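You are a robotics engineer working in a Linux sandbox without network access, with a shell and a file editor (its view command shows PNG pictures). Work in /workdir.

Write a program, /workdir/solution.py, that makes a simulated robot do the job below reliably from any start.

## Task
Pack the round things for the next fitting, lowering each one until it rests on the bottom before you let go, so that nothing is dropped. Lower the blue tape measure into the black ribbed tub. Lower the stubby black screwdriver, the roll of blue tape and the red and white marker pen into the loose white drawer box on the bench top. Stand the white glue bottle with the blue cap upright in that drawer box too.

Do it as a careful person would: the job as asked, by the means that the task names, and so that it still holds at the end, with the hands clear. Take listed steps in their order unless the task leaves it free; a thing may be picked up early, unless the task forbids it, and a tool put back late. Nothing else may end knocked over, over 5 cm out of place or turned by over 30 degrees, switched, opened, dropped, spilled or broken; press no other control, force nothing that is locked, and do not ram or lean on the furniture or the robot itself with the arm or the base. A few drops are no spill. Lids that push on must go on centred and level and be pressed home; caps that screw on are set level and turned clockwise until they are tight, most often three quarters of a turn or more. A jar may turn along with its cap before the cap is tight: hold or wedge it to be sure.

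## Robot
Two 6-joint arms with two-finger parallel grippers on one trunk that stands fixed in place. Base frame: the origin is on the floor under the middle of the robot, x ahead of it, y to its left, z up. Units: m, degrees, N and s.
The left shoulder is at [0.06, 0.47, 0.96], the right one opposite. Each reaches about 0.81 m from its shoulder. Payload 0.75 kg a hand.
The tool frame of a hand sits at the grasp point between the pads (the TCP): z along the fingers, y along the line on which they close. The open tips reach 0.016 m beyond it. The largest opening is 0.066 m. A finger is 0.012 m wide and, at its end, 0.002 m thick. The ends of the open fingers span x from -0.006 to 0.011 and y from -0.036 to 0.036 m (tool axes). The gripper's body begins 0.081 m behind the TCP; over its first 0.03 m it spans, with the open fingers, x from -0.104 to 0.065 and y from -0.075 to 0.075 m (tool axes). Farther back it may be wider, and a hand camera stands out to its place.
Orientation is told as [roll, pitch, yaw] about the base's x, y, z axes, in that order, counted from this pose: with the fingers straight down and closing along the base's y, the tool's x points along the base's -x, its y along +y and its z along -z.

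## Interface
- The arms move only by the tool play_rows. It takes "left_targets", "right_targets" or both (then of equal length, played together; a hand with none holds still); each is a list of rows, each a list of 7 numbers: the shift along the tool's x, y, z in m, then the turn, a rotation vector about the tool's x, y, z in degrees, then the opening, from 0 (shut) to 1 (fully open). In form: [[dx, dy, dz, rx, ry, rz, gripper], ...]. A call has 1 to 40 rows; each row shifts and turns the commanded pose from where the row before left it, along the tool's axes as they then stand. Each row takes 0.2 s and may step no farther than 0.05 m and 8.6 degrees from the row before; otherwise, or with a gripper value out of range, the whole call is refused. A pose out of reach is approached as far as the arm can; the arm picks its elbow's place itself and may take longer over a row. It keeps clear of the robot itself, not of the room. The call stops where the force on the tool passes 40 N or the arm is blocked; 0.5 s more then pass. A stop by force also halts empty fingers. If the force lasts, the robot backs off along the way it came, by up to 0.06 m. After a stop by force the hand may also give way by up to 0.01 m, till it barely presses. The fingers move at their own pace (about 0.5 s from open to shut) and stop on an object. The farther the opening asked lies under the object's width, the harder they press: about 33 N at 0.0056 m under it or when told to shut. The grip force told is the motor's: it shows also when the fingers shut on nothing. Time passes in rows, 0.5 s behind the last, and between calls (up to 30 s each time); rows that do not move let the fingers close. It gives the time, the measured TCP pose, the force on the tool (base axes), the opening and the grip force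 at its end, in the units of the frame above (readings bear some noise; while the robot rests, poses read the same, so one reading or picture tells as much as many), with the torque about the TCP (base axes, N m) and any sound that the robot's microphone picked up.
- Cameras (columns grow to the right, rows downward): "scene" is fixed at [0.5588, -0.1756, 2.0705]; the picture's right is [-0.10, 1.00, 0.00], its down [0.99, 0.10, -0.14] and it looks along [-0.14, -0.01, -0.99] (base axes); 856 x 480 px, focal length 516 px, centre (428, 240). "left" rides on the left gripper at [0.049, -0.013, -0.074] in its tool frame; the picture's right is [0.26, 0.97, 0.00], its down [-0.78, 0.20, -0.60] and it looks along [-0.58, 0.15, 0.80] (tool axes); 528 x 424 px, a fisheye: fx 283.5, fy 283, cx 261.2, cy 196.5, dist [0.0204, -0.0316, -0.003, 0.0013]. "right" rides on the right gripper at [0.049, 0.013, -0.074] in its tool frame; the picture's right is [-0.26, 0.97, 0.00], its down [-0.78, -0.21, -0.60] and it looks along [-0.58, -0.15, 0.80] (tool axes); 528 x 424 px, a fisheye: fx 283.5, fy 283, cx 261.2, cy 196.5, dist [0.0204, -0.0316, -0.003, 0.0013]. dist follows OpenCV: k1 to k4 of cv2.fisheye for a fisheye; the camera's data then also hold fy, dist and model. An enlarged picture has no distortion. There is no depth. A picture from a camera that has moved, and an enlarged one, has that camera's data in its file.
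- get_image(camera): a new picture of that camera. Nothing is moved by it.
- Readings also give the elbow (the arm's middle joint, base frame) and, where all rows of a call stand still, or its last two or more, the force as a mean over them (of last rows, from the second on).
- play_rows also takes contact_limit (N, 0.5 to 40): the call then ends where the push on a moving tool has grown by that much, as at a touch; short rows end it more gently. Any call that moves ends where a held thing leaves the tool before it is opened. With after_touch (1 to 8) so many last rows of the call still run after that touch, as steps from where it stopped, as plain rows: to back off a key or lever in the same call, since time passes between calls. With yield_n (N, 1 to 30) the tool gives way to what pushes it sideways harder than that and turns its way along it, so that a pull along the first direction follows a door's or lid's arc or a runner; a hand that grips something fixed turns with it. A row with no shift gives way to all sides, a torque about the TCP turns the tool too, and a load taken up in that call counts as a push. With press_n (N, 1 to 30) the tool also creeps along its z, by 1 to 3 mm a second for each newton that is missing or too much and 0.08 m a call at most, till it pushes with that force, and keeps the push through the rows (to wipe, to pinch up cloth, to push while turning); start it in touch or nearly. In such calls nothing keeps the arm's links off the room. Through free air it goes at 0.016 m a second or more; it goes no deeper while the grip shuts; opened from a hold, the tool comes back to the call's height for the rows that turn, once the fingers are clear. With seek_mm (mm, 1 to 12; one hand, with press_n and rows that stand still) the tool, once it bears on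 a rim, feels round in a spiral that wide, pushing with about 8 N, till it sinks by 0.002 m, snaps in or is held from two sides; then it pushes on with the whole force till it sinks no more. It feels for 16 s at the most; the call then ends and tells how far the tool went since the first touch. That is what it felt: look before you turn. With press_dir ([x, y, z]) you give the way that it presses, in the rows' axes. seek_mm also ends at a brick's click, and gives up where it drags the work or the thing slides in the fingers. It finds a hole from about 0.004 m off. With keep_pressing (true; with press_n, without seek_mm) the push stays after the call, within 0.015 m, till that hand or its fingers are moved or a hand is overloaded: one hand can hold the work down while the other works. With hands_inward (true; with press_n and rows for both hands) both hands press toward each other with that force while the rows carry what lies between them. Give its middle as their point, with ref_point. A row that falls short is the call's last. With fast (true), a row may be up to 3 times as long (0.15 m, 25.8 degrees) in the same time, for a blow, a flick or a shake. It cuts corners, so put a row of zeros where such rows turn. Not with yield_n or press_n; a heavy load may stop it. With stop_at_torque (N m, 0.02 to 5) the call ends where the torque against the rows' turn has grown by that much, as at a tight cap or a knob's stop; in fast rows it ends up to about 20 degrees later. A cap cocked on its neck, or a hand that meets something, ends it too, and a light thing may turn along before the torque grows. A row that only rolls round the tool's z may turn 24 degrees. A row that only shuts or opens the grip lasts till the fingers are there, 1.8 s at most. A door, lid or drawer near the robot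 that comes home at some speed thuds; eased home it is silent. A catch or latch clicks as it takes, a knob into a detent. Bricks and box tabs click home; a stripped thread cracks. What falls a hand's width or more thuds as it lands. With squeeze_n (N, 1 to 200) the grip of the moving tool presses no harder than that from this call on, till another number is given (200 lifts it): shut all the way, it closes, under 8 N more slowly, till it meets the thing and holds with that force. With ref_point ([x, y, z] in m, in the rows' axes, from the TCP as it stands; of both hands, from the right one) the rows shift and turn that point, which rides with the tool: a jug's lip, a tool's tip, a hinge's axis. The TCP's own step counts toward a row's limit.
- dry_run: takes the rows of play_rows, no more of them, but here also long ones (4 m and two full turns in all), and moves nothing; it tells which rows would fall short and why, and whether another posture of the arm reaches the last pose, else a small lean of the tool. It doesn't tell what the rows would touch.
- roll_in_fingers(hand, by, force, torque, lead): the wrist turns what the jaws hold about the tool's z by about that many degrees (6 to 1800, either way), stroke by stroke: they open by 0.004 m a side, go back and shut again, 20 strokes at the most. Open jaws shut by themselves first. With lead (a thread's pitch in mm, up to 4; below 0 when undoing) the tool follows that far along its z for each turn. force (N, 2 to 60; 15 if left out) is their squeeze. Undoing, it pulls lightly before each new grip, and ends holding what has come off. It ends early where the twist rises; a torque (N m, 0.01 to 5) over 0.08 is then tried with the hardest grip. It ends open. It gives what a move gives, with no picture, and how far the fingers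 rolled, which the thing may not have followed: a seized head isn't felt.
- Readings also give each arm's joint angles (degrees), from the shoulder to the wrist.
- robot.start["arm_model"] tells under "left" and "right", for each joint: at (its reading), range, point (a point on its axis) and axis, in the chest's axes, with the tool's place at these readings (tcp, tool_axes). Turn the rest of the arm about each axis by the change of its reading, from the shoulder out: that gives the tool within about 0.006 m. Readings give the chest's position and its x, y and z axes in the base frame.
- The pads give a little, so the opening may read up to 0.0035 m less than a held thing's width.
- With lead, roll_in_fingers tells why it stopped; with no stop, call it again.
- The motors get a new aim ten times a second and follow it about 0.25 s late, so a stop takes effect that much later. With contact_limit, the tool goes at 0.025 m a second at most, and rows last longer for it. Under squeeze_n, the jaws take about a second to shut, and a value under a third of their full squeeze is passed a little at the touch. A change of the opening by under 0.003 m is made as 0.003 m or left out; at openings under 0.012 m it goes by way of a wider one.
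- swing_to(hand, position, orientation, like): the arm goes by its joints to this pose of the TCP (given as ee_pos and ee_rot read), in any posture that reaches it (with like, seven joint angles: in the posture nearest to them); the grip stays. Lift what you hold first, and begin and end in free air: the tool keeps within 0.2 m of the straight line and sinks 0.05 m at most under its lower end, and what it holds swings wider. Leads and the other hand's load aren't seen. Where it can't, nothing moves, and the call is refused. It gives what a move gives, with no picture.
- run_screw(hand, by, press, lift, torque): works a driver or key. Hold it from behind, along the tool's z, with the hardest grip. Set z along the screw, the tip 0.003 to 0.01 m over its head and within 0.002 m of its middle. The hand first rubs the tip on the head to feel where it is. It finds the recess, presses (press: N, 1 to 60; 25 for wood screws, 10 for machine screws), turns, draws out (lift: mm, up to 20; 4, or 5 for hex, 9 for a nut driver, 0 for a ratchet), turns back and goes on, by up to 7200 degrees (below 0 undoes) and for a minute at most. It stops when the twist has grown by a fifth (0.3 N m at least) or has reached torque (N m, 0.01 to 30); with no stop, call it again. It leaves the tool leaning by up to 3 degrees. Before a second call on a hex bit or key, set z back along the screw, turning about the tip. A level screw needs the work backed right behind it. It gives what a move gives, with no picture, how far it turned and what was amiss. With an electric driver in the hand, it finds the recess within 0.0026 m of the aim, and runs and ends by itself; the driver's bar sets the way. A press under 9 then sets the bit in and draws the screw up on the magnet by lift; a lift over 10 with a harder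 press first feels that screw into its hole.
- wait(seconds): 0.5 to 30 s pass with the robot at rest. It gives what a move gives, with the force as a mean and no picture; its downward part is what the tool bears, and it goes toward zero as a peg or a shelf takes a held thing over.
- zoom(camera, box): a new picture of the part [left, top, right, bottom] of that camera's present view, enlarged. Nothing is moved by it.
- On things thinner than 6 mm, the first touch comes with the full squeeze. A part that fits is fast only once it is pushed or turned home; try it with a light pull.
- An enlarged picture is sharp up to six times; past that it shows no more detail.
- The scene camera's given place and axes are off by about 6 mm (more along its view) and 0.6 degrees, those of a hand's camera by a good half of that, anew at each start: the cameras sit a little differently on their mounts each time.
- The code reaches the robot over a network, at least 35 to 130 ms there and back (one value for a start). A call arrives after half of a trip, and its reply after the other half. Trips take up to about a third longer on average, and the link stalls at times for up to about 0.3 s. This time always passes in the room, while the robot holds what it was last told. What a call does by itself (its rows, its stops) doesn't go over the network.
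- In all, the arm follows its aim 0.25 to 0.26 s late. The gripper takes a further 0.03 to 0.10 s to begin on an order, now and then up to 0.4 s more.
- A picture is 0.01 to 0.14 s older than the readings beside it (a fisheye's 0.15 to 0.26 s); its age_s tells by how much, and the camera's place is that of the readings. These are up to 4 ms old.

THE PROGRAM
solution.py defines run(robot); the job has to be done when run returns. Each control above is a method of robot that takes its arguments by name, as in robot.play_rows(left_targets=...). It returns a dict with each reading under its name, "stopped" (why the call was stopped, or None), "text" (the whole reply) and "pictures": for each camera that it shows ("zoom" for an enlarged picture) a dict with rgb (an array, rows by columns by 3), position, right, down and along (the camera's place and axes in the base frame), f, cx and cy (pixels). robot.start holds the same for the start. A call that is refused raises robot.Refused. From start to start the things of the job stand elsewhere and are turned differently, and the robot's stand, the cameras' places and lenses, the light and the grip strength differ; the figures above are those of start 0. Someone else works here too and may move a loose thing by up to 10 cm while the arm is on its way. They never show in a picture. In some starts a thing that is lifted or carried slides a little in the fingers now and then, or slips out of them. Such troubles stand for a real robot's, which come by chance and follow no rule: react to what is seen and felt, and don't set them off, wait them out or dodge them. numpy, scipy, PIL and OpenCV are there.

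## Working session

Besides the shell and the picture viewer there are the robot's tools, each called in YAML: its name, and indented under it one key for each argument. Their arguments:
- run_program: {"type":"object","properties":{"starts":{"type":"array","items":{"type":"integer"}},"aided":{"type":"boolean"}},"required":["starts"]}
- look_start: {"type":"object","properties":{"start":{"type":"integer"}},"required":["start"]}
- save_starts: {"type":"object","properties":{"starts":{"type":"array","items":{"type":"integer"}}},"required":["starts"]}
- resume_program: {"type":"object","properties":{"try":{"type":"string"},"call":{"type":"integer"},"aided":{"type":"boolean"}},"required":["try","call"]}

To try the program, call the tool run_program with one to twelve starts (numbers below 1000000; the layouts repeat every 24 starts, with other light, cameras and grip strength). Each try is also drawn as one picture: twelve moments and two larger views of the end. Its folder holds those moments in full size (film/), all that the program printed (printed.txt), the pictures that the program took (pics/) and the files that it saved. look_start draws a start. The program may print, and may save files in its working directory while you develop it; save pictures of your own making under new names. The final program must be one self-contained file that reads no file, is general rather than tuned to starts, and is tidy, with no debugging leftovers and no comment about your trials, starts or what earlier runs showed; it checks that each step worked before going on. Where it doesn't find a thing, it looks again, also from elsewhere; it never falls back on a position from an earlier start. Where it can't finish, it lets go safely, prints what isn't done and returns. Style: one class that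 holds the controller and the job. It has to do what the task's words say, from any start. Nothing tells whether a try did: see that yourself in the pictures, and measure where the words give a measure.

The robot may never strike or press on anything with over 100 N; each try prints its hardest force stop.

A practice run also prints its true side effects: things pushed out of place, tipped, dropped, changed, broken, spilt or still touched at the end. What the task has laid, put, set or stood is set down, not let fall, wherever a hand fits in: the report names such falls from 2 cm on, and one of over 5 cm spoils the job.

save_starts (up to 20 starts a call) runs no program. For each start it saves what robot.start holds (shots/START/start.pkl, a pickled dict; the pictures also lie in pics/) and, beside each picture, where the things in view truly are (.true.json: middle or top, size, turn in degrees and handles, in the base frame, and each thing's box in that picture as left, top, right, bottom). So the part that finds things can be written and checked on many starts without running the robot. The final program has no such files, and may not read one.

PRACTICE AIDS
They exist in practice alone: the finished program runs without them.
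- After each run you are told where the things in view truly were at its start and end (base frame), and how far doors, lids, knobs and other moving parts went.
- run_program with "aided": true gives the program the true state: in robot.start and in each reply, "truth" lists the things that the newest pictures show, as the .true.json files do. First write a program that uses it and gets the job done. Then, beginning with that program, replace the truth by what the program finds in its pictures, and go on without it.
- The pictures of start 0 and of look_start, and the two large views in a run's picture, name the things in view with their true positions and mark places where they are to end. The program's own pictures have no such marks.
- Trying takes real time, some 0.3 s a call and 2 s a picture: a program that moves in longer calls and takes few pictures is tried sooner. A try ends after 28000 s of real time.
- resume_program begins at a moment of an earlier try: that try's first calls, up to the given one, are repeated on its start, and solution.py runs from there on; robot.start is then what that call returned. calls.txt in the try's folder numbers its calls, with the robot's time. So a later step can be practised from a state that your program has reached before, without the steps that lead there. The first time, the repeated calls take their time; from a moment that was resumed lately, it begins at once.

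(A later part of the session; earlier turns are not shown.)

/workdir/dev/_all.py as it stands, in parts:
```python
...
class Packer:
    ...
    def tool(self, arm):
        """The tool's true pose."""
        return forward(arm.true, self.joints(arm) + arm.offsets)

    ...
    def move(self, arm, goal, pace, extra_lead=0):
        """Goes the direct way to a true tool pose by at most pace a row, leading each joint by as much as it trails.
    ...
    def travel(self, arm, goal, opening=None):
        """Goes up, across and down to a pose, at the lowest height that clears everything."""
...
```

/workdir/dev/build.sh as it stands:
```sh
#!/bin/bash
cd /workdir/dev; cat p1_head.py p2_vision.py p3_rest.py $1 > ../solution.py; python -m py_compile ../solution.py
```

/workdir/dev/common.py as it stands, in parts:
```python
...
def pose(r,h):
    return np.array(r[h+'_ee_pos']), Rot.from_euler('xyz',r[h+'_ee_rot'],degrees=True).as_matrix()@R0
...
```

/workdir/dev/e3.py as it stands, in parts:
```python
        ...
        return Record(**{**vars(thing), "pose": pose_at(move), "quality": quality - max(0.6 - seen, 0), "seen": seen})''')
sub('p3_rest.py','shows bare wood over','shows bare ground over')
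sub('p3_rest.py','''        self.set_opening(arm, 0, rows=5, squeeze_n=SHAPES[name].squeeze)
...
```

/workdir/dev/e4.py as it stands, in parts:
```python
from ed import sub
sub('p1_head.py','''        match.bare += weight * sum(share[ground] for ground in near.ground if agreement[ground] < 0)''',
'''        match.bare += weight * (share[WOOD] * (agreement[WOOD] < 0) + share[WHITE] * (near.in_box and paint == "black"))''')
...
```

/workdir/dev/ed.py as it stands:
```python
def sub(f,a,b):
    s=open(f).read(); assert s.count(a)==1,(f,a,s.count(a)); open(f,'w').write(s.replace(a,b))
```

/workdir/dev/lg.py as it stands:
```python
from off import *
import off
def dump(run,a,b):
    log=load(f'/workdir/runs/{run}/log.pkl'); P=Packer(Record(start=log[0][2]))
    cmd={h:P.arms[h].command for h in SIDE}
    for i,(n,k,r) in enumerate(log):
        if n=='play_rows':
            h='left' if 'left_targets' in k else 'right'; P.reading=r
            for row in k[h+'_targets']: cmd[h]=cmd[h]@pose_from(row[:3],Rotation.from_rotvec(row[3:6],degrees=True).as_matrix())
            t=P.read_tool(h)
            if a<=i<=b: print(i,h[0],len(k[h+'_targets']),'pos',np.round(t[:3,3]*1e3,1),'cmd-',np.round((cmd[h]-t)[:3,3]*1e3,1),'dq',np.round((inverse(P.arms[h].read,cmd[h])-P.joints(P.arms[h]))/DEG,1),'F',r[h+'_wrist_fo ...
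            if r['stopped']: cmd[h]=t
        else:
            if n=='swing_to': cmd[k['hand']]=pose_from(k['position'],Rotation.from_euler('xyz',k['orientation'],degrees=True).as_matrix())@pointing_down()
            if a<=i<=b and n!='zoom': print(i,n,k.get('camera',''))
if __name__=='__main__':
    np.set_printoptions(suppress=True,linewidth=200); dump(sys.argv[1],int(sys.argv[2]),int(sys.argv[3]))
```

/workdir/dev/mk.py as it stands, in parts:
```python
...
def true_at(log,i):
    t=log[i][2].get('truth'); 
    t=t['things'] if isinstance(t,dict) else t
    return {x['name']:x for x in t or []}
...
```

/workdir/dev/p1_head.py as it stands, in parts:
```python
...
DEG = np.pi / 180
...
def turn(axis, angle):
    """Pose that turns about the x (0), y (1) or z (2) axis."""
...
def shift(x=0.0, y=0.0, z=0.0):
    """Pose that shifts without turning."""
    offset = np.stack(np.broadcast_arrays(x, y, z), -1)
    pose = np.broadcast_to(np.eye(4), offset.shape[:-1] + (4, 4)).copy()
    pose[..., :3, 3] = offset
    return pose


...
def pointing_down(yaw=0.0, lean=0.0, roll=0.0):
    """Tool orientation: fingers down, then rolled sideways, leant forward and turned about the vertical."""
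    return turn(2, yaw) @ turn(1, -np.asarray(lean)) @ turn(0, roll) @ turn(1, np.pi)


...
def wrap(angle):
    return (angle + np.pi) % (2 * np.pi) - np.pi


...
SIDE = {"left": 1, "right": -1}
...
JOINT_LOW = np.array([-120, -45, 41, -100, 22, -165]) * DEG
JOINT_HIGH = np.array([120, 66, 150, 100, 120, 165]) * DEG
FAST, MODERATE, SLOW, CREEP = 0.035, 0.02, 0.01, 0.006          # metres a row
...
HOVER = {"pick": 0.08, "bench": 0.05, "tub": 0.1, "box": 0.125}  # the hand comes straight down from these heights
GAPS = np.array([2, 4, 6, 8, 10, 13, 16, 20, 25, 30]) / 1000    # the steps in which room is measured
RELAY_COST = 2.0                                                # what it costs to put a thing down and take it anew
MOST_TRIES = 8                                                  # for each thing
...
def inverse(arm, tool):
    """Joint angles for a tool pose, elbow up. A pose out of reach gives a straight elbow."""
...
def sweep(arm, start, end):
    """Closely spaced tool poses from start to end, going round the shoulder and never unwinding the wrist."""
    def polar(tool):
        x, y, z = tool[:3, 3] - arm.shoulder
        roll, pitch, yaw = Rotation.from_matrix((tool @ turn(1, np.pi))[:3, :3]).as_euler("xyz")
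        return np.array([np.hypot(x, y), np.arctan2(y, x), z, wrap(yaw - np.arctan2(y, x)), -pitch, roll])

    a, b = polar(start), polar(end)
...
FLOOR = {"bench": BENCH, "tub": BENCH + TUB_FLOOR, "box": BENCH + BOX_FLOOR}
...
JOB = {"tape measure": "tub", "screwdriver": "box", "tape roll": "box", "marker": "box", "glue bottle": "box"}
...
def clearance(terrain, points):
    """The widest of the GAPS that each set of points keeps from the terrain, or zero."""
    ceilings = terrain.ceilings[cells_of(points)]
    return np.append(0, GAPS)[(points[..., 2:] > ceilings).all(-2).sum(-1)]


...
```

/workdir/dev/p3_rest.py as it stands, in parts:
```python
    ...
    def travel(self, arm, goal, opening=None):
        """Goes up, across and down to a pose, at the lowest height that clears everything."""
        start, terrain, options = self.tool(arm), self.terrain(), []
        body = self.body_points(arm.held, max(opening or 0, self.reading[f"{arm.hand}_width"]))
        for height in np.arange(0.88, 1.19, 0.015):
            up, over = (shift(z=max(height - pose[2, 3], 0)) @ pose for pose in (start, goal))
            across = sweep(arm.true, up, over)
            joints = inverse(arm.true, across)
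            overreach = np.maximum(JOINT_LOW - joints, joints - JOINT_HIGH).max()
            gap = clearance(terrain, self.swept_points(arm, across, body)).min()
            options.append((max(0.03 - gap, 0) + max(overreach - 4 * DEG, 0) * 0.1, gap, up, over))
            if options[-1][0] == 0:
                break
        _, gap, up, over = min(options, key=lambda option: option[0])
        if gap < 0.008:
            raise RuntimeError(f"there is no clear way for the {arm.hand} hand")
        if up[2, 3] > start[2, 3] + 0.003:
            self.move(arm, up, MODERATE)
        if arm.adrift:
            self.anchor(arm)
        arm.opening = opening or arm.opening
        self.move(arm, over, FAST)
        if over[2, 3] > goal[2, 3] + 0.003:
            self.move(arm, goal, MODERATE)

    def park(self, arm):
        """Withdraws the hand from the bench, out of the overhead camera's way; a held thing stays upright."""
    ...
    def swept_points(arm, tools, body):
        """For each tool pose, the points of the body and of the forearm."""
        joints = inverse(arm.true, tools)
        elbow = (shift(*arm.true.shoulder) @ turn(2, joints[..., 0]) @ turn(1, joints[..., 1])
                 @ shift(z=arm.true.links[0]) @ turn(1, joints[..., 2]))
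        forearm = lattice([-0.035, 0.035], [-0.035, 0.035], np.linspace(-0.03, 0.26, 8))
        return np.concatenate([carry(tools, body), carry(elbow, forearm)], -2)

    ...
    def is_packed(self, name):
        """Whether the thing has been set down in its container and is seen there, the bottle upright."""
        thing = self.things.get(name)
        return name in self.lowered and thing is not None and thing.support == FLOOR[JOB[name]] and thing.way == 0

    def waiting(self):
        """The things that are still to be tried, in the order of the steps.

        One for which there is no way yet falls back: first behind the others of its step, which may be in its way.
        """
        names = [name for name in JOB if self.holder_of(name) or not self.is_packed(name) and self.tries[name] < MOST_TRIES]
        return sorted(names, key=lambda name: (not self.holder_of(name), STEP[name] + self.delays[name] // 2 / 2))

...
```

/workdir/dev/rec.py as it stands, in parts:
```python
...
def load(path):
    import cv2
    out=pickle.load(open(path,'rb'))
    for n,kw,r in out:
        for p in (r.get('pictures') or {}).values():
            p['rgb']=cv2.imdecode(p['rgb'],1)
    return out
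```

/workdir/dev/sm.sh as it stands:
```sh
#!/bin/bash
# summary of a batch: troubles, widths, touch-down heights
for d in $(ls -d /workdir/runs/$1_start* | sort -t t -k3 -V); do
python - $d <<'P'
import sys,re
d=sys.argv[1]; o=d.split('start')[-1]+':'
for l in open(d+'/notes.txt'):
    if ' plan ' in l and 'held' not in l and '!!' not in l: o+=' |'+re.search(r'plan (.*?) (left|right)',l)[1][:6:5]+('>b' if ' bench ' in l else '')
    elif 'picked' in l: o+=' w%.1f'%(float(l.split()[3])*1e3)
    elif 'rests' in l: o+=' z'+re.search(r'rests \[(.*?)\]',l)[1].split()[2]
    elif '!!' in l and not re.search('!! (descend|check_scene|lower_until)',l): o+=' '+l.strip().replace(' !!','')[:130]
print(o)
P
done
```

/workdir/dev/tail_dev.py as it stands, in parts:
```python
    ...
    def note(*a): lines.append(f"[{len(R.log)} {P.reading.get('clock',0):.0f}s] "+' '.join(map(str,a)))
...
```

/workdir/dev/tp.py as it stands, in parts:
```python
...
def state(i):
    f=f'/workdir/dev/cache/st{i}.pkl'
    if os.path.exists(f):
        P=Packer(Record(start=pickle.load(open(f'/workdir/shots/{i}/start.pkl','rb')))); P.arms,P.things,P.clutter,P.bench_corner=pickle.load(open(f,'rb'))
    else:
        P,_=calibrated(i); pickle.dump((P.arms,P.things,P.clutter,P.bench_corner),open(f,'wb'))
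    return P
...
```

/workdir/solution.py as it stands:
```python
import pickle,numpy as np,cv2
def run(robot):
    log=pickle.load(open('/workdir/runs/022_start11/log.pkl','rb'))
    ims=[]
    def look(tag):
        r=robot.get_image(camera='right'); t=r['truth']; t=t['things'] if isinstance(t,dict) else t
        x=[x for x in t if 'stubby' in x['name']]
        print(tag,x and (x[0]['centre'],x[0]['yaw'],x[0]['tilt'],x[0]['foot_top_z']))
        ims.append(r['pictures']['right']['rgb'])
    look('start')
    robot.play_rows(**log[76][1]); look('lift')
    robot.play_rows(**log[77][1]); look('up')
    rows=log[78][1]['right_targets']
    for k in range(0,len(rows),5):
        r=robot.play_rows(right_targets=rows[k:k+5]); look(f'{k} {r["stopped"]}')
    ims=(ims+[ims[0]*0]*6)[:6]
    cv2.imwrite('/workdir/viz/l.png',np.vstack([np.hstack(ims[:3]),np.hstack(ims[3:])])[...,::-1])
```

```bash
cat /tmp/bash_jobs.1000/504dd36df80d/stdout /tmp/bash_jobs.1000/504dd36df80d/stderr
```

```text
235 time 6.41540148511846 box [0.63 0.63 0.64 0.64 0.64]
tub good [0.58 0.63 0.74] bad [0.   0.45 0.54] err [[4.9, 9.0], [0.0, 0.0]] fails [] seen [0.64 0.64 0.64] weakest 012_6_0 baddest 012_1_5 worst 012_4_5
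tape measure good [0.63 0.75 1.  ] bad [0.34 0.46 0.48] err [[1.7, 5.0], [0.5, 10.4]] fails [] seen [0.95 1.   1.  ] weakest 014_25_3 baddest 014_1027_2 worst 014_25_3
screwdriver good [0.61 0.71 0.84] bad [0.65 0.68 0.7 ] err [[2.8, 8.5], [2.7, 12.6]] fails [] seen [0.83 0.83 0.83] weakest 013_10_1 baddest 012_3_5 worst 012_4_2
tape roll good [0.8  0.82 0.92] bad [0. 0. 0.] err [[1.0, 2.1], [0.0, 0.0]] fails [] seen [0.93 1.   1.  ] weakest 021_1027_5 baddest 011_0_0 worst 012_4_3
marker good [0.76 0.81 0.87] bad [0.5  0.57 0.62] err [[2.2, 6.3], [1.1, 1.6]] fails [] seen [0.99 1.   1.  ] weakest 013_13_6 baddest 014_47_2 worst 012_7_3
glue bottle good [0.51 0.66 0.74] bad [0.42 0.62 0.74] err [[1.4, 8.5], [0.0, 0.0]] fails [] seen [1. 1. 1.] weakest 012_4_5 baddest 021_192_1 worst 012_7_3
25 |t q83 e5 |tm q84 e2 bad53 |sd q86 e1 bad56 |tr q93 e1 |mr q86 e1 |gb MISS
44 |t q71 e8 |tm q80 e2 |sd q74 e1 bad51 |tr q97 e0 |mr q88 e1 |gb q82 e1 bad55
43 |t q79 e6 |tm q87 e1 |sd q78 e3 |tr q93 e2 |mr q75 e0 |gb q86 e1 bad54
1 |t q85 e6 |tm q86 e3 bad53 |sd q81 e1 bad54 |tr q95 e0 |mr q86 e1 |gb q77 e2 bad60
4 |t q68 e5 |tm q83 e2 |sd q79 e2 bad61 |tr q96 e1 |mr q84 e1 |gb q83 e1 bad62
9 |t q84 e3 |tm q83 e3 |sd q76 e4 bad52 |tr q93 e1 |mr q85 e1 |gb MISS
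13 |t q80 e4 |tm q79 e2 |sd q83 e2 bad63 |tr q95 e1 |mr q88 e1 |gb MISS
30 |t q78 e4 |tm q77 e3 |sd q79 e2 bad58 |tr q91 e1 |mr q87 e2 |gb q87 e3 bad50

real	13m44.641s
user	26m0.661s
sys	0m18.837s

real	3m54.230s
user	7m29.393s
sys	0m1.322s
```

```bash
cd /workdir/dev; cat > inject.py <<'E'
import json
def layout():
    t=robot.start['truth']; t=t['things'] if isinstance(t,dict) else t
    c=[x for x in t if x['name']=='ribbed tub'][0]['centre']
    return min(range(24),key=lambda i:np.linalg.norm(np.subtract(c,[x for x in json.load(open(f'/workdir/shots/{i}/pics/000_scene.true.json'))['things'] if x['name']=='ribbed tub'][0]['centre'])))
REST=['screwdriver','tape roll','marker','glue bottle']
plan={1:{n:'lift' for n in JOB},3:{n:'box' for n in REST},5:{n:'half' for n in REST},8:{n:'shift' for n in JOB},9:{'marker':'giveup','glue bottle':'half'},
      12:{n:'half' for n in REST},14:{n:'box' for n in REST},16:{n:'shift' for n in JOB},17:{n:'up' for n in JOB}}[layout()]
print('inject',plan)
put=P.put_down
def slip(arm):
    R.play_rows(**{f'{arm.hand}_targets':[[0]*6+[1]]*4+[[0]*7]*6})
def put_down(arm,pose,dest):
    how=plan.pop(arm.held.name,None); goal=shift(z=HOVER[dest])@pose@np.linalg.inv(arm.held.pose)
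    if how: note('!! INJECT',how)
    if how=='lift': slip(arm)
    if how=='up': P.move(arm,shift(z=0.05)@P.tool(arm),MODERATE); slip(arm)
    if how=='box': P.travel(arm,goal); slip(arm)
    if how=='half':
        up=shift(z=goal[2,3]+0.015-P.tool(arm)[2,3])@P.tool(arm); P.move(arm,up,MODERATE); path=sweep(arm.true,up,shift(z=0.015)@goal); P.move(arm,path[len(path)//3],FAST); slip(arm)
    if how in('shift','giveup'):
        P.things[JOB[arm.held.name]].pose=shift(0,0.06 if dest=='tub' else 0.02)@P.things[JOB[arm.held.name]].pose
        if how=='giveup': P.tries[arm.held.name]=MOST_TRIES
    put(arm,pose,dest)
P.put_down=put_down
E
./build.sh tail_dev.py
```

```text
(no output)
```

run_program:
  starts: [1,3,5,8,9]
  aided: true

```text
start 1: the program ran to its end; ended at 450 s after 258 calls; force stops 0; side effects: ribbed tub was pushed out of place; picture: runs/025_start1/film.png
truly, at the start (base frame, m): tape measure middle [0.421, -0.33, 0.853], turned -83.0 degrees; ribbed tub middle [0.33, -0.143, 0.855], turned 0.0 degrees; stubby screwdriver middle [0.288, -0.34, 0.836], turned 156.0 degrees; drawer box middle [0.643, 0.033, 0.87], turned 85.0 degrees; masking tape middle [0.332, 0.332, 0.832], turned -27.0 degrees; marker pen middle [0.354, 0.061, 0.829], turned 35.0 degrees; glue bottle middle [0.404, 0.479, 0.902], turned -146.0 degrees; glue bottle cap middle [0.404, 0.479, 0.976], turned -146.0 degrees
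truly, at the end (base frame, m): tape measure middle [0.297, -0.068, 0.857], turned 15.0 degrees; ribbed tub middle [0.29, -0.069, 0.855], turned -14.0 degrees; stubby screwdriver middle [0.586, -0.078, 0.844], turned -165.0 degrees; drawer box middle [0.643, 0.033, 0.87], turned 85.0 degrees; masking tape middle [0.603, 0.059, 0.84], turned 51.0 degrees; marker pen middle [0.596, 0.17, 0.837], turned 166.0 degrees; glue bottle middle [0.648, 0.223, 0.91], turned 152.0 degrees
truly, parts that move: right release lever of the drawer box slides from 0 (shut) to 4 (open) mm: -0 at the start, -0 to -0 on the way, -0 at the end; first runner screw slides from 0 (shut) to 12 (open) mm: 0 at the start, 0 to 0 on the way, 0 at the end; second runner screw slides from 0 (shut) to 12 (open) mm: 0 at the start, 0 to 0 on the way, 0 at the end; left release lever of the drawer box slides from 0 (shut) to 4 (open) mm: -0 at the start, -0 to -0 on the way, -0 at the end; third runner screw slides from 0 (shut) to 12 (open) mm: 0 at the start, 0 to 0 on the way, 0 at the end; drill chuck turns from 0 (shut) to 360 (open) degrees: 0 at the start, 0 to 0 on the way, 0 at the end; drill trigger slides from 0 (shut) to 8 (open) mm: -0 at the start, -0 to -0 on the way, -0 at the end; direction switch slides from 0 (shut) to 8 (open) mm: 0 at the start, 0 to 0 on the way, 0 at the end
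inject {'tape measure': 'lift', 'screwdriver': 'lift', 'tape roll': 'lift', 'marker': 'lift', 'glue bottle': 'lift'}
Trouble: the tub is no longer where it was
Trouble: the screwdriver has slipped out of the fingers
Trouble: the tape roll has slipped out of the fingers
Trouble: the marker has slipped out of the fingers

start 3: the program ran to its end; ended at 591 s after 282 calls; force stops 0; side effects: glue bottle tipped; glue bottle was dropped, not set down; stubby was dropped, not set down; marker was dropped, not set down; masking tape was dropped, not set down; stubby screwdriver was let fall 11 cm into its place; picture: runs/025_start3/film.png
truly, at the start (base frame, m): tape measure middle [0.594, -0.292, 0.853], turned -95.0 degrees; ribbed tub middle [0.38, -0.131, 0.855], turned 108.0 degrees; stubby screwdriver middle [0.34, -0.388, 0.836], turned 100.0 degrees; drawer box middle [0.65, 0.05, 0.87], turned -90.0 degrees; masking tape middle [0.381, 0.345, 0.832], turned 174.0 degrees; marker pen middle [0.401, 0.071, 0.829], turned -103.0 degrees; glue bottle middle [0.515, 0.415, 0.902], turned -88.0 degrees; third runner screw middle [0.645, -0.645, 0.847], slid to 0.0 (shut 0.0, open 0.012); glue bottle cap middle [0.515, 0.415, 0.976], turned -88.0 degrees; side panel middle [0.645, -0.55, 0.835], turned -90.0 degrees
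truly, at the end (base frame, m): tape measure middle [0.38, -0.128, 0.857], turned 135.0 degrees; ribbed tub middle [0.38, -0.131, 0.855], turned 108.0 degrees; stubby screwdriver middle [0.639, -0.072, 0.844], turned 9.0 degrees; drawer box middle [0.65, 0.05, 0.87], turned -90.0 degrees; masking tape middle [0.597, 0.083, 0.84], turned 118.0 degrees; marker pen middle [0.572, 0.194, 0.837], turned -179.0 degrees; glue bottle middle [0.682, 0.113, 0.856], turned 17.0 degrees
truly, parts that move: third runner screw slides from 0 (shut) to 12 (open) mm: 0 at the start, 0 to 0 on the way, 0 at the end; left release lever of the drawer box slides from 0 (shut) to 4 (open) mm: -0 at the start, -0 to -0 on the way, -0 at the end; first runner screw slides from 0 (shut) to 12 (open) mm: 0 at the start, 0 to 0 on the way, 0 at the end; second runner screw slides from 0 (shut) to 12 (open) mm: 0 at the start, 0 to 0 on the way, 0 at the end; right release lever of the drawer box slides from 0 (shut) to 4 (open) mm: -0 at the start, -0 to -0 on the way, -0 at the end; drill chuck turns from 0 (shut) to 360 (open) degrees: 0 at the start, 0 to 0 on the way, 0 at the end; drill battery release button turns from 0 (shut) to 12 (open) degrees: -0 at the start, -0 to -0 on the way, -0 at the end; drill trigger slides from 0 (shut) to 8 (open) mm: -0 at the start, -0 to -0 on the way, -0 at the end
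inject {'screwdriver': 'box', 'tape roll': 'box', 'marker': 'box', 'glue bottle': 'box'}
Trouble: the screwdriver has slipped out of the fingers
Trouble: the tape roll has slipped out of the fingers
Trouble: the marker has slipped out of the fingers
Trouble: the glue bottle has slipped out of the fingers
Trouble: the glue bottle can't be reached
Trouble: the glue bottle can't be reached
Trouble: the glue bottle can't be reached
Trouble: the glue bottle can't be reached
Trouble: the glue bottle can't be reached
Trouble: the glue bottle can't be reached
Trouble: the glue bottle can't be reached
Not done: the glue bottle has not been set down in the box.

start 5: the program ran to its end; ended at 674 s after 373 calls; force stops 0; side effects: masking tape tipped; stubby tipped; glue bottle was dropped, not set down; stubby was dropped, not set down; picture: runs/025_start5/film.png
truly, at the start (base frame, m): tape measure middle [0.581, -0.267, 0.853], turned 3.0 degrees; ribbed tub middle [0.371, -0.153, 0.855], turned 3.0 degrees; stubby screwdriver middle [0.44, -0.371, 0.836], turned 172.0 degrees; drawer box middle [0.65, 0.05, 0.87], turned -90.0 degrees; masking tape middle [0.371, 0.205, 0.832], turned -117.0 degrees; marker pen middle [0.356, 0.031, 0.829], turned 0.0 degrees; glue bottle middle [0.454, 0.424, 0.902], turned -169.0 degrees; glue bottle cap middle [0.454, 0.424, 0.976], turned -169.0 degrees
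truly, at the end (base frame, m): tape measure middle [0.372, -0.152, 0.857], turned 1.0 degrees; ribbed tub middle [0.371, -0.153, 0.855], turned 3.0 degrees; stubby screwdriver middle [0.637, -0.067, 0.837], turned 14.0 degrees; drawer box middle [0.65, 0.05, 0.87], turned -90.0 degrees; masking tape middle [0.608, 0.071, 0.84], turned -74.0 degrees; marker pen middle [0.616, 0.183, 0.836], turned 179.0 degrees; glue bottle middle [0.556, -0.127, 0.91], turned -14.0 degrees; glue bottle cap middle [0.556, -0.127, 0.984], turned -14.0 degrees
truly, parts that move: left release lever of the drawer box slides from 0 (shut) to 4 (open) mm: -0 at the start, -0 to -0 on the way, -0 at the end; first runner screw slides from 0 (shut) to 12 (open) mm: 0 at the start, 0 to 0 on the way, 0 at the end; second runner screw slides from 0 (shut) to 12 (open) mm: 0 at the start, 0 to 0 on the way, 0 at the end; right release lever of the drawer box slides from 0 (shut) to 4 (open) mm: -0 at the start, -0 to -0 on the way, -0 at the end; drill chuck turns from 0 (shut) to 360 (open) degrees: 0 at the start, 0 to 0 on the way, 0 at the end; drill battery release button turns from 0 (shut) to 12 (open) degrees: -0 at the start, -0 to -0 on the way, -0 at the end; third runner screw slides from 0 (shut) to 12 (open) mm: 0 at the start, 0 to 0 on the way, 0 at the end; second nail slides from 0 (shut) to 14 (open) mm: 0 at the start, 0 to 0 on the way, 0 at the end
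inject {'screwdriver': 'half', 'tape roll': 'half', 'marker': 'half', 'glue bottle': 'half'}
Trouble: the screwdriver has slipped out of the fingers
Trouble: the screwdriver can't be reached
Trouble: the screwdriver can't be reached
Trouble: the tape roll has slipped out of the fingers
Trouble: the marker has slipped out of the fingers
Trouble: the screwdriver can't be reached
Trouble: the glue bottle has slipped out of the fingers

start 8: the program ran to its end; ended at 425 s after 246 calls; force stops 0; side effects: none; picture: runs/025_start8/film.png
truly, at the start (base frame, m): tape measure middle [0.417, -0.321, 0.853], turned 64.0 degrees; ribbed tub middle [0.33, -0.15, 0.855], turned -90.0 degrees; stubby screwdriver middle [0.306, -0.282, 0.836], turned 118.0 degrees; drawer box middle [0.6, 0.05, 0.87], turned -90.0 degrees; masking tape middle [0.331, 0.296, 0.832], turned -171.0 degrees; marker pen middle [0.294, 0.083, 0.829], turned 136.0 degrees; glue bottle middle [0.46, 0.405, 0.902], turned 5.0 degrees; glue bottle cap middle [0.46, 0.405, 0.976], turned 5.0 degrees
truly, at the end (base frame, m): tape measure middle [0.329, -0.149, 0.857], turned 0.0 degrees; ribbed tub middle [0.33, -0.15, 0.855], turned -90.0 degrees; stubby screwdriver middle [0.586, -0.066, 0.844], turned 16.0 degrees; drawer box middle [0.6, 0.05, 0.87], turned -90.0 degrees; masking tape middle [0.546, 0.059, 0.84], turned 133.0 degrees; marker pen middle [0.556, 0.169, 0.837], turned 149.0 degrees; glue bottle middle [0.59, 0.231, 0.91], turned -49.0 degrees; glue bottle cap middle [0.59, 0.231, 0.984], turned -49.0 degrees
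truly, parts that move: left release lever of the drawer box slides from 0 (shut) to 4 (open) mm: -0 at the start, -0 to -0 on the way, -0 at the end; first runner screw slides from 0 (shut) to 12 (open) mm: 0 at the start, 0 to 0 on the way, 0 at the end; second runner screw slides from 0 (shut) to 12 (open) mm: 0 at the start, 0 to 0 on the way, 0 at the end; right release lever of the drawer box slides from 0 (shut) to 4 (open) mm: -0 at the start, -0 to -0 on the way, -0 at the end; first nail slides from 0 (shut) to 14 (open) mm: 0 at the start, 0 to 0 on the way, 0 at the end; second nail slides from 0 (shut) to 14 (open) mm: 0 at the start, 0 to 0 on the way, 0 at the end; drill chuck turns from 0 (shut) to 360 (open) degrees: 0 at the start, 0 to 0 on the way, 0 at the end; drill battery release button turns from 0 (shut) to 12 (open) degrees: -0 at the start, -0 to -0 on the way, -0 at the end
inject {'tape measure': 'shift', 'screwdriver': 'shift', 'tape roll': 'shift', 'marker': 'shift', 'glue bottle': 'shift'}
Trouble: the tub is no longer where it was
Trouble: the box is no longer where it was
Trouble: the box is no longer where it was
Trouble: the box is no longer where it was
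Trouble: the box is no longer where it was

start 9: the program ran to its end; ended at 741 s after 362 calls; force stops 0; side effects: glue bottle tipped; glue bottle was dropped, not set down; picture: runs/025_start9/film.png
truly, at the start (base frame, m): tape measure middle [0.445, -0.28, 0.853], turned 67.0 degrees; ribbed tub middle [0.309, -0.081, 0.855], turned -5.0 degrees; stubby screwdriver middle [0.315, -0.33, 0.836], turned 141.0 degrees; drawer box middle [0.678, 0.096, 0.87], turned 86.0 degrees; masking tape middle [0.411, 0.349, 0.832], turned 87.0 degrees; marker pen middle [0.377, 0.156, 0.829], turned -124.0 degrees; glue bottle middle [0.425, 0.549, 0.902], turned -149.0 degrees; glue bottle cap middle [0.425, 0.549, 0.976], turned -149.0 degrees
truly, at the end (base frame, m): tape measure middle [0.307, -0.08, 0.857], turned 1.0 degrees; ribbed tub middle [0.309, -0.081, 0.855], turned -5.0 degrees; stubby screwdriver middle [0.72, 0.199, 0.844], turned -16.0 degrees; drawer box middle [0.678, 0.096, 0.87], turned 86.0 degrees; masking tape middle [0.637, 0.123, 0.84], turned 144.0 degrees; marker pen middle [0.334, 0.108, 0.829], turned 75.0 degrees; glue bottle middle [0.381, 0.479, 0.848], turned -86.0 degrees; glue bottle cap middle [0.307, 0.474, 0.848], turned -86.0 degrees; right release lever of the drawer box middle [0.656, 0.356, 0.842], slid to -0.0 (shut 0.0, open 0.004)
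truly, parts that move: first runner screw slides from 0 (shut) to 12 (open) mm: 0 at the start, 0 to 0 on the way, 0 at the end; second runner screw slides from 0 (shut) to 12 (open) mm: 0 at the start, 0 to 0 on the way, 0 at the end; third runner screw slides from 0 (shut) to 12 (open) mm: 0 at the start, 0 to 0 on the way, 0 at the end; left release lever of the drawer box slides from 0 (shut) to 4 (open) mm: -0 at the start, -0 to -0 on the way, -0 at the end; first nail slides from 0 (shut) to 14 (open) mm: 0 at the start, 0 to 0 on the way, 0 at the end; second nail slides from 0 (shut) to 14 (open) mm: 0 at the start, 0 to 0 on the way, 0 at the end; drill chuck turns from 0 (shut) to 360 (open) degrees: 0 at the start, 0 to 0 on the way, 0 at the end; right release lever of the drawer box slides from 0 (shut) to 4 (open) mm: -0 at the start, -0 to -0 on the way, -0 at the end
inject {'marker': 'giveup', 'glue bottle': 'half'}
Trouble: the screwdriver is no longer where it was
Trouble: the box is no longer where it was
Trouble: the glue bottle has slipped out of the fingers
Trouble: the glue bottle can't be reached
Trouble: row 32 steps farther than a row can; nothing moved
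Trouble: something is in the way of the left hand
Trouble: something is in the way of the left hand
Trouble: something is in the way of the left hand
Trouble: row 34 steps farther than a row can; nothing moved
Trouble: row 34 steps farther than a row can; nothing moved
Not done: the marker has not been set down in the box.
Not done: the glue bottle has not been set down in the box.
```

```bash
cd /workdir/dev; ./sm.sh 025; python mk.py 025_start1 | head; sed -n 1,14p /workdir/runs/025_start1/notes.txt | cut -c1-160; python lg.py 025_start1 39 48
```

```text
1: |tm w31.7 [41 80s] INJECT lift [46 88s] put_down the tub is no longer where it was z31.5 |sd w34.6 [78 141s] INJECT lift [80 146s] put_down the screwdriver has slipped out of the fingers |sd w34.6 z-1.3 |tr w16.5 [131 233s] INJECT lift [133 240s] put_down the tape roll has slipped out of the fingers |tr w17.8 z-0.7 |mr w15.7 [184 326s] INJECT lift [186 332s] put_down the marker has slipped out of the fingers |mr w15.7 z-1.2 |gb w27.7 [239 419s] INJECT lift z29.1
3: |tm w31.5 z-0.1 |sd w33.3 [77 138s] INJECT box [82 149s] put_down the screwdriver has slipped out of the fingers |sd w34.8 z3.3 |tr w16.8 [132 237s] INJECT box [137 250s] put_down the tape roll has slipped out of the fingers |tr w16.2 z-2.6 |mr w15.3 [188 350s] INJECT box [193 364s] put_down the marker has slipped out of the fingers |mr w15.6 z-1. |gb w27.6 [245 453s] INJECT box [250 467s] put_down the glue bottle has slipped out of the fingers [255 471s] plan the glue bottle can't be reached [259 471s] plan the glue bottle can't be reached [263 471s] plan the glue bottle can't be reached [267 471s] plan the glue bottle can't be reached [271 471s] plan the glue bottle can't be reached [275 471s] plan the glue bottle can't be reached [279 471s] plan the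 glue bottle can't be reached
5: |tm w31.7 z-0.7 |sd w35.8 [78 134s] INJECT half [82 143s] put_down the screwdriver has slipped out of the fingers [87 147s] plan the screwdriver can't be reached [91 147s] plan the screwdriver can't be reached |tr w16.6 [105 204s] INJECT half [109 214s] put_down the tape roll has slipped out of the fingers |tr w18.2 z-2.1 |mr w15.7 [160 307s] INJECT half [164 316s] put_down the marker has slipped out of the fingers |mr w15.7 z-3.6 [205 379s] plan the screwdriver can't be reached |sd>b w5.4 z-2.5 |sd w33.9 z0.1 |gb w27.8 [293 540s] INJECT half [297 550s] put_down the glue bottle has slipped out of the fingers |gb>b w54.1 z5. |gb w27.5 z0.6
8: |tm w31.5 [41 76s] INJECT shift [45 81s] put_down the tub is no longer where it was z-2.6 |sd w33.5 [84 147s] INJECT shift [89 154s] put_down the box is no longer where it was z-0.3 |tr w15.5 [128 230s] INJECT shift [133 236s] put_down the box is no longer where it was z-0.4 |mr w15.5 [171 308s] INJECT shift [175 313s] put_down the box is no longer where it was z-1.2 |gb w27.8 [214 380s] INJECT shift [219 386s] put_down the box is no longer where it was z0.2
9: |tm w31.5 z-0.4 |sd>b w34.2 z-0.2 |sd [105 194s] pick_up the screwdriver is no longer where it was |sd>b w34.8 z3.8 |sd w33.6 z-0.4 |tr w16.8 z-1. |mr w15.6 [229 406s] INJECT giveup [233 411s] put_down the box is no longer where it was z-0.7 |gb w27.6 [271 476s] INJECT half [275 487s] put_down the glue bottle has slipped out of the fingers [280 491s] search glue bottle [302 543s] plan the glue bottle can't be reached |gb |gb [315 614s] pick_up something is in the way of the left hand |gb [328 648s] pick_up something is in the way of the left hand |gb [342 686s] pick_up something is in the way of the left hand |gb |gb
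025_start1 38 44 ribbed tub [0.33, -0.143, 0.855] 0.0 -> [0.29, -0.069, 0.855] -14.0 0
025_start1 128 134 masking tape [0.332, 0.332, 0.832] -27.0 -> [0.332, 0.326, 0.832] -23.0 0
025_start1 145 151 drawer pull [0.801, 0.404, 0.825] -90.0 -> [0.835, 0.404, 0.825] -87.0 0
025_start1 181 187 marker pen [0.354, 0.061, 0.829] 35.0 -> [0.358, 0.059, 0.829] 35.0 18
025_start1 206 236 drawer pull [0.835, 0.404, 0.825] -87.0 -> [0.801, 0.404, 0.825] -90.0 0
025_start1 236 243 drawer pull [0.801, 0.404, 0.825] -90.0 -> [0.835, 0.404, 0.825] -87.0 0
[9 8s] survey {'box': 0.92, 'tape r': 0.96, 'screwd': 0.88, 'marker': 0.86, 'glue b': 0.77, 'tub': 0.68, 'tape m': 0.68}
[31 64s] plan tape measure right tub cost 1.1 lean 0 [ 0.414 -0.332  0.867] [ 0.323 -0.141  0.824]
[38 76s] descended [-0.8  0.   1. ] [3.7, 1.4, 6.6]
[41 80s] picked 0.0317 30.2
[41 80s] !! INJECT lift
[46 88s] !! check_scene the tub is no longer where it was
[46 88s] !! put_down the tub is no longer where it was
[51 92s] survey {'box': 0.94, 'tape r': 1.04, 'screwd': 0.95, 'marker': 0.94, 'glue b': 0.85, 'tub': 0.62}
[51 92s] plan held tape measure tub
[57 106s] descended [ 0.2 -0.6  1.8] [2.3, 6.7, 11.3]
[60 108s] rests [ 1.1  0.4 31.5] [7.6, 12.1, 2.7]
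[68 116s] survey {'box': 0.94, 'tape r': 1.04, 'screwd': 0.94, 'marker': 0.93, 'glue b': 0.84, 'tub': 0.76, 'tape m': 0.0}
[68 116s] plan screwdriver right box cost 7.6 lean 40 [ 0.308 -0.349  0.843] [ 0.582 -0.08   0.844]
[75 137s] descended [0.4 0.  0.5] [1.5, 4.1, 6.5]
39 r 7 pos [ 418.5 -330.3  867.7] cmd- [-0.2 -0.2 -1. ] dq [ 0.  -0.   0.2 -0.1 -0.4  0.2] F [-1.5, -0.2, 8.1] w 0.0317 
40 r 6 pos [ 418.5 -331.3  894.8] cmd- [ 6.3  2.9 20. ] dq [ 0.2 -2.6 -0.5 -0.4 -0.4  0.2] F [-1.2, -0.6, -13.2] w 0.0317 
41 r 10 pos [ 420.8 -330.7  900.3] cmd- [ 4.   2.3 14.5] dq [ 0.1 -1.8 -0.4 -0.  -0.1 -0. ] F [5.6, 1.5, -1.5] w 0.0317 
42 r 5 pos [ 417.4 -332.8  965.4] cmd- [ 3.8  2.4 21.5] dq [ 0.2 -2.1 -1.4 -0.1  0.5  0.5] F [0.0, 0.2, -13.0] w 0.0317 
43 r 15 pos [ 327.  -137.   967.9] cmd- [2.6 4.  7.6] dq [-0.1 -0.2 -1.1  0.2  0.1 -0.3] F [-10.5, -14.3, -6.2] w 0.0317 
44 get_image scene
45 get_image right
46 r 9 pos [ 169.5 -243.3 1136. ] cmd- [-1.6 -2.2 12.3] dq [ 0.1 -1.4 -1.2  0.   0.3  0. ] F [0.6, 1.0, -12.6] w 0.0317 
```

View /workdir/runs/025_start9/film.png

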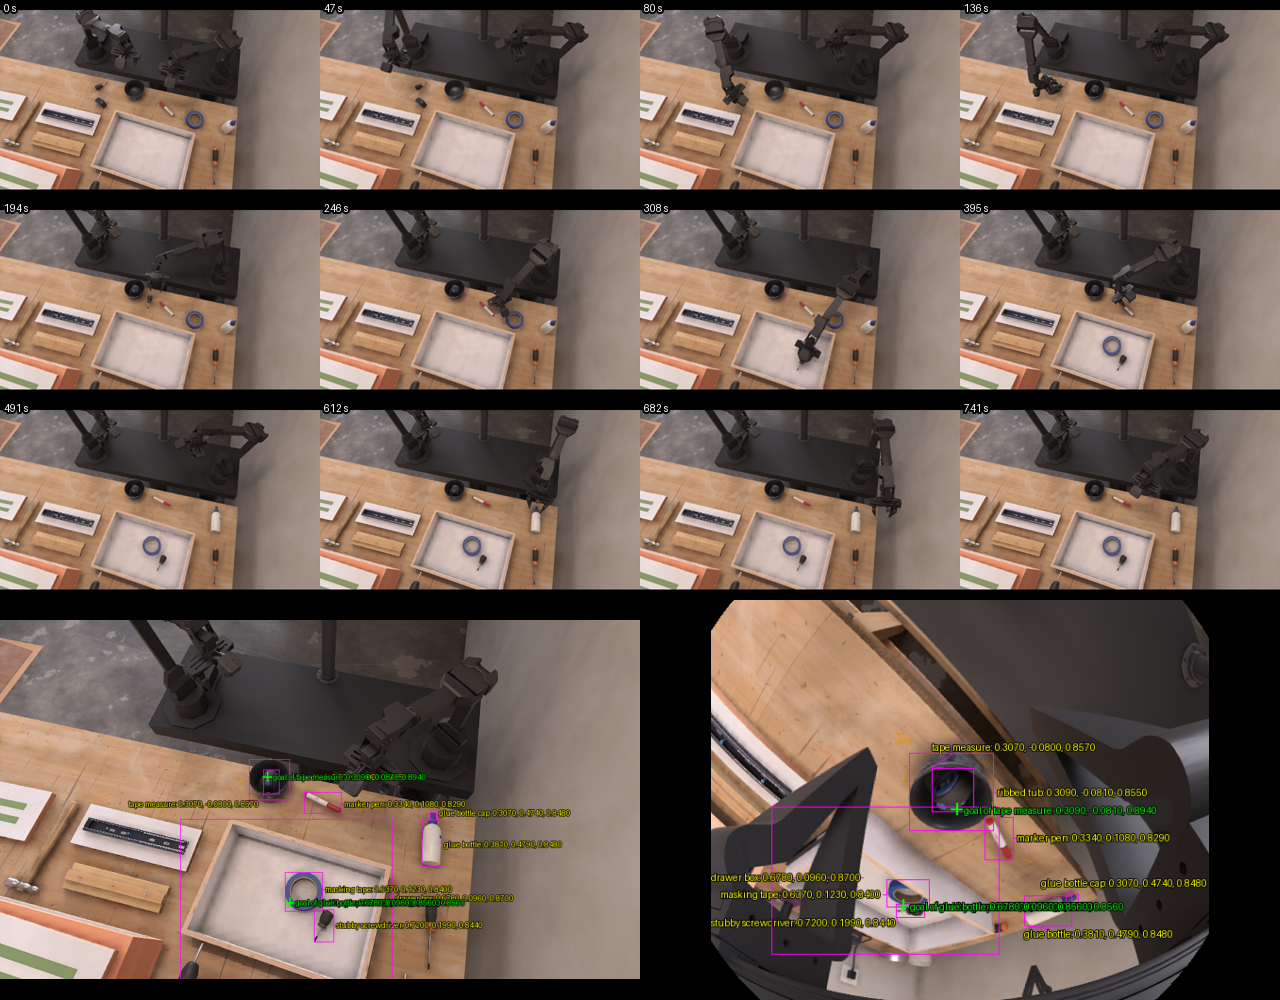

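```bash
cd /workdir/dev; python - <<'E'
from mk import *
log=pickle.load(open('/workdir/runs/025_start5/log.pkl','rb')); last=None
for i in range(len(log)):
    if log[i][0]=='zoom':
        t=true_at(log,i)
        for n in('stubby screwdriver',):
            if n in t and (s:=str((t[n]['centre'],t[n]['yaw'],t[n]['tilt'],t[n]['size'],t[n]['foot_top_z'])))!=last: print(i,n,s); last=s
E
sed -n '/INJECT half/,$p' /workdir/runs/025_start9/notes.txt | cut -c1-170 | head -20; python lg.py 025_start9 306 316
```

```text
5 stubby screwdriver ([0.44, -0.371, 0.836], 172.0, 0, [0.095, 0.036, 0.033], [0.82, 0.853])
83 stubby screwdriver ([0.473, -0.224, 0.83], 164.0, 158, [0.095, 0.036, 0.033], [0.798, 0.861])
244 stubby screwdriver ([0.49, -0.442, 0.829], 63.0, 166, [0.095, 0.036, 0.033], [0.802, 0.857])
279 stubby screwdriver ([0.637, -0.067, 0.837], 14.0, 166, [0.095, 0.036, 0.033], [0.81, 0.865])
[271 476s] !! INJECT half
[275 487s] !! put_down the glue bottle has slipped out of the fingers
[280 491s] survey {'box': 0.9, 'marker': 0.97, 'screwd': 0.93, 'tape r': 0.93, 'tub': 0.86, 'tape m': 0.0}
[280 491s] !! search glue bottle
[302 543s] !! plan the glue bottle can't be reached
[306 543s] survey {'box': 0.89, 'marker': 0.97, 'screwd': 0.93, 'tape r': 0.93, 'tub': 0.86, 'glue b': 0.61, 'tape m': 0.0}
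[306 543s] plan glue bottle left box cost 3.8 lean 36 [0.372 0.485 0.849] [0.678 0.281 0.828]
[310 543s] survey {'box': 0.91, 'marker': 0.97, 'screwd': 0.94, 'tape r': 0.93, 'tub': 0.86, 'glue b': 0.6, 'tape m': 0.0}
[310 543s] plan glue bottle left box cost 3.8 lean 36 [0.373 0.485 0.849] [0.678 0.281 0.828]
[315 614s] !! descend something is in the way of the left hand
[315 614s] !! pick_up something is in the way of the left hand
[322 621s] survey {'box': 0.9, 'marker': 0.97, 'screwd': 0.93, 'tape r': 0.93, 'tub': 0.86, 'glue b': 0.61, 'tape m': 0.0}
[322 621s] plan glue bottle left box cost 3.8 lean 36 [0.373 0.486 0.849] [0.678 0.281 0.828]
[328 648s] !! descend something is in the way of the left hand
[328 648s] !! pick_up something is in the way of the left hand
[336 661s] survey {'box': 0.9, 'marker': 0.97, 'screwd': 0.93, 'tape r': 0.93, 'tub': 0.85, 'glue b': 0.61, 'tape m': 0.0}
[336 661s] plan glue bottle left box cost 3.9 lean 36 [0.373 0.486 0.849] [0.69  0.281 0.828]
[342 686s] !! descend something is in the way of the left hand
[342 686s] !! pick_up something is in the way of the left hand
[350 699s] survey {'box': 0.89, 'marker': 0.97, 'tape r': 0.93, 'screwd': 0.93, 'tub': 0.86, 'glue b': 0.61, 'tape m': 0.0}
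310 l 36 pos [366.2 438.6 974. ] cmd- [ 16.5  35.6 -12.4] dq [ -2.5   7.1  -0.7  24.    4.3 314.8] F [1.0, 0.2, 7.7] w 0.066 
311 l 26 pos [364.3 439.1 972. ] cmd- [ 14.1  35.4 -41.5] dq [ -3.4  10.4   3.   31.2  -0.3 308.7] F [-2.4, 0.9, 1.0] w 0.066 
312 get_image scene
313 get_image left
314 l 29 pos [362.6 441.1 970.1] cmd- [ 15.9  31.9 -71.7] dq [ -4.4  15.3   6.1  41.7  -6.  298.5] F [-4.0, -1.0, -3.7] w 0.066 
315 l 17 pos [365.7 442.5 975.7] cmd- [  0.7   0.7 115.2] dq [ -5.4  -5.2 -17.    6.4  21.  252. ] F [-4.8, 0.5, -8.0] w 0.066 
316 l 40 pos [365.7 444.4 976.2] cmd- [-29.6 -69.6  38.2] dq [ -0.7   1.5 -11.6 -26.8  22.1  66.6] F [-2.3, -0.5, -3.7] w 0.066 
```

```bash
cd /workdir/dev; cat > e5.py <<'E'
from ed import sub
sub('p1_head.py','''        return np.array([np.hypot(x, y), np.arctan2(y, x), z, wrap(yaw - np.arctan2(y, x)), -pitch, roll])
''','''        azimuth, wrist = np.arctan2(y, x), inverse(arm, tool)[5]
        return np.array([np.hypot(x, y), azimuth, z, wrap(yaw - azimuth + wrist) - wrist, -pitch, roll])
''')
sub('p1_head.py','''RELAY_COST = 2.0 ''','''SLIDE = 0.02                                                    # a load may come to hang that much lower on the way
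RELAY_COST = 2.0 ''')
sub('p3_rest.py','''            gap = clearance(terrain, self.swept_points(arm, across, body)).min()
''','''            gap = clearance(terrain, self.swept_points(arm, across, body) - [0, 0, SLIDE if arm.held else 0]).min()
''')
E
python e5.py; cat > ts.py <<'E'
"""travel legs in the planner: overreach, wrist jumps, carry heights"""
from tp import *
from multiprocessing import Pool
cv2.setNumThreads(1)
def one(i):
    P=state(i); out=[]; cur={}
    for h,a in P.arms.items():
        a.adrift=False; a.held=None; cur[h]=shift(*a.true.shoulder)@turn(2,-SIDE[h]*65*DEG)@shift(0.245,0,0.38)@pointing_down()@shift(z=a.true.links[2])
    P.tool=lambda a:cur[a.hand]
    def move(a,goal,pace,extra_lead=0):
        path=sweep(a.true,cur[a.hand],goal); q=inverse(a.true,path)
        out.append((i,tag[0],np.abs(np.diff(q,axis=0)).max()/DEG,np.maximum(JOINT_LOW-q,q-JOINT_HIGH).max()/DEG,int(np.maximum(JOINT_LOW-q,q-JOINT_HIGH).max(0).argmax()),path[:,2,3].max())); cur[a.hand]=path[-1]
    P.move=move; tag=['']
    for _ in range(12):
        if not P.waiting(): break
        name=P.waiting()[0]; P.tries[name]+=1
        try: m=P.plan(name)
        except RuntimeError: P.delays[name]+=1; continue
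        a=m.arm; tag[0]=name[:6:5]+' pick'; P.reading[a.hand+'_width']=m.pick.opening
        P.travel(a,shift(z=0.08)@m.pick.tool,m.pick.opening); cur[a.hand]=shift(z=0.03)@m.pick.tool
        a.held=m.pick.grip; P.things.pop(name); tag[0]=name[:6:5]+' carry'; P.reading[a.hand+'_width']=a.held.width
        P.travel(a,shift(z=HOVER[m.destination])@m.pose@np.linalg.inv(a.held.pose)); a.held=None
        P.things[name]=Record(name=name,pose=m.pose,way=0,support=FLOOR[m.destination])
        if m.destination=='bench': P.relays[name]+=1
        else: P.lowered.add(name)
        tag[0]=name[:6:5]+' park'; P.park(a)
    return out,[n for n in JOB if not P.is_packed(n)]
R=Pool(2).map(one,range(24)); print([r[1] for r in R if r[1]]); R=sum([r[0] for r in R],[])
f=lambda rs:[(r[0],r[1],round(r[2]),round(r[3]),r[4]) for r in rs]
print('jumps',f(sorted(R,key=lambda r:-r[2])[:5])); print('over',f(sorted(R,key=lambda r:-r[3])[:10]))
for t in sorted({r[1] for r in R if 'carry' in r[1]}): print(t,np.percentile([r[5] for r in R if r[1]==t],[50,100]).round(3))
E
time python ts.py; python - <<'E'
import pickle,cv2,glob,numpy as np
d=pickle.load(open(sorted(glob.glob('/workdir/dev/cache/sv179/*'))[0],'rb')); cv2.imwrite('/workdir/viz/l.png',d['view'].rgb[...,::-1]); print(d['view'].gain)
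E
```

```text
[]
jumps [(12, 'sd carry', 5, 0, 2), (20, 'sd carry', 5, -19, 4), (20, 'sd carry', 4, 0, 2), (3, 'sd carry', 4, 0, 2), (13, 'sd carry', 4, 0, 2)]
over [(0, 'sd carry', 4, 0, 2), (12, 'sd carry', 3, 0, 2), (3, 'tm carry', 1, 0, 2), (12, 'sd park', 1, 0, 2), (23, 'mr carry', 1, 0, 2), (17, 'mr carry', 1, 0, 2), (18, 'tm carry', 1, 0, 2), (11, 'tr carry', 3, 0, 2), (5, 'tr carry', 3, 0, 2), (23, 'mr carry', 1, 0, 2)]
gb carry [1.12 1.12]
mr carry [1.    1.015]
sd carry [1. 1.]
tm carry [1.   1.03]
tr carry [1. 1.]
[0.65426999 0.546875   0.39256198]
real	6m43.956s
user	11m50.492s
sys	0m16.977s
```

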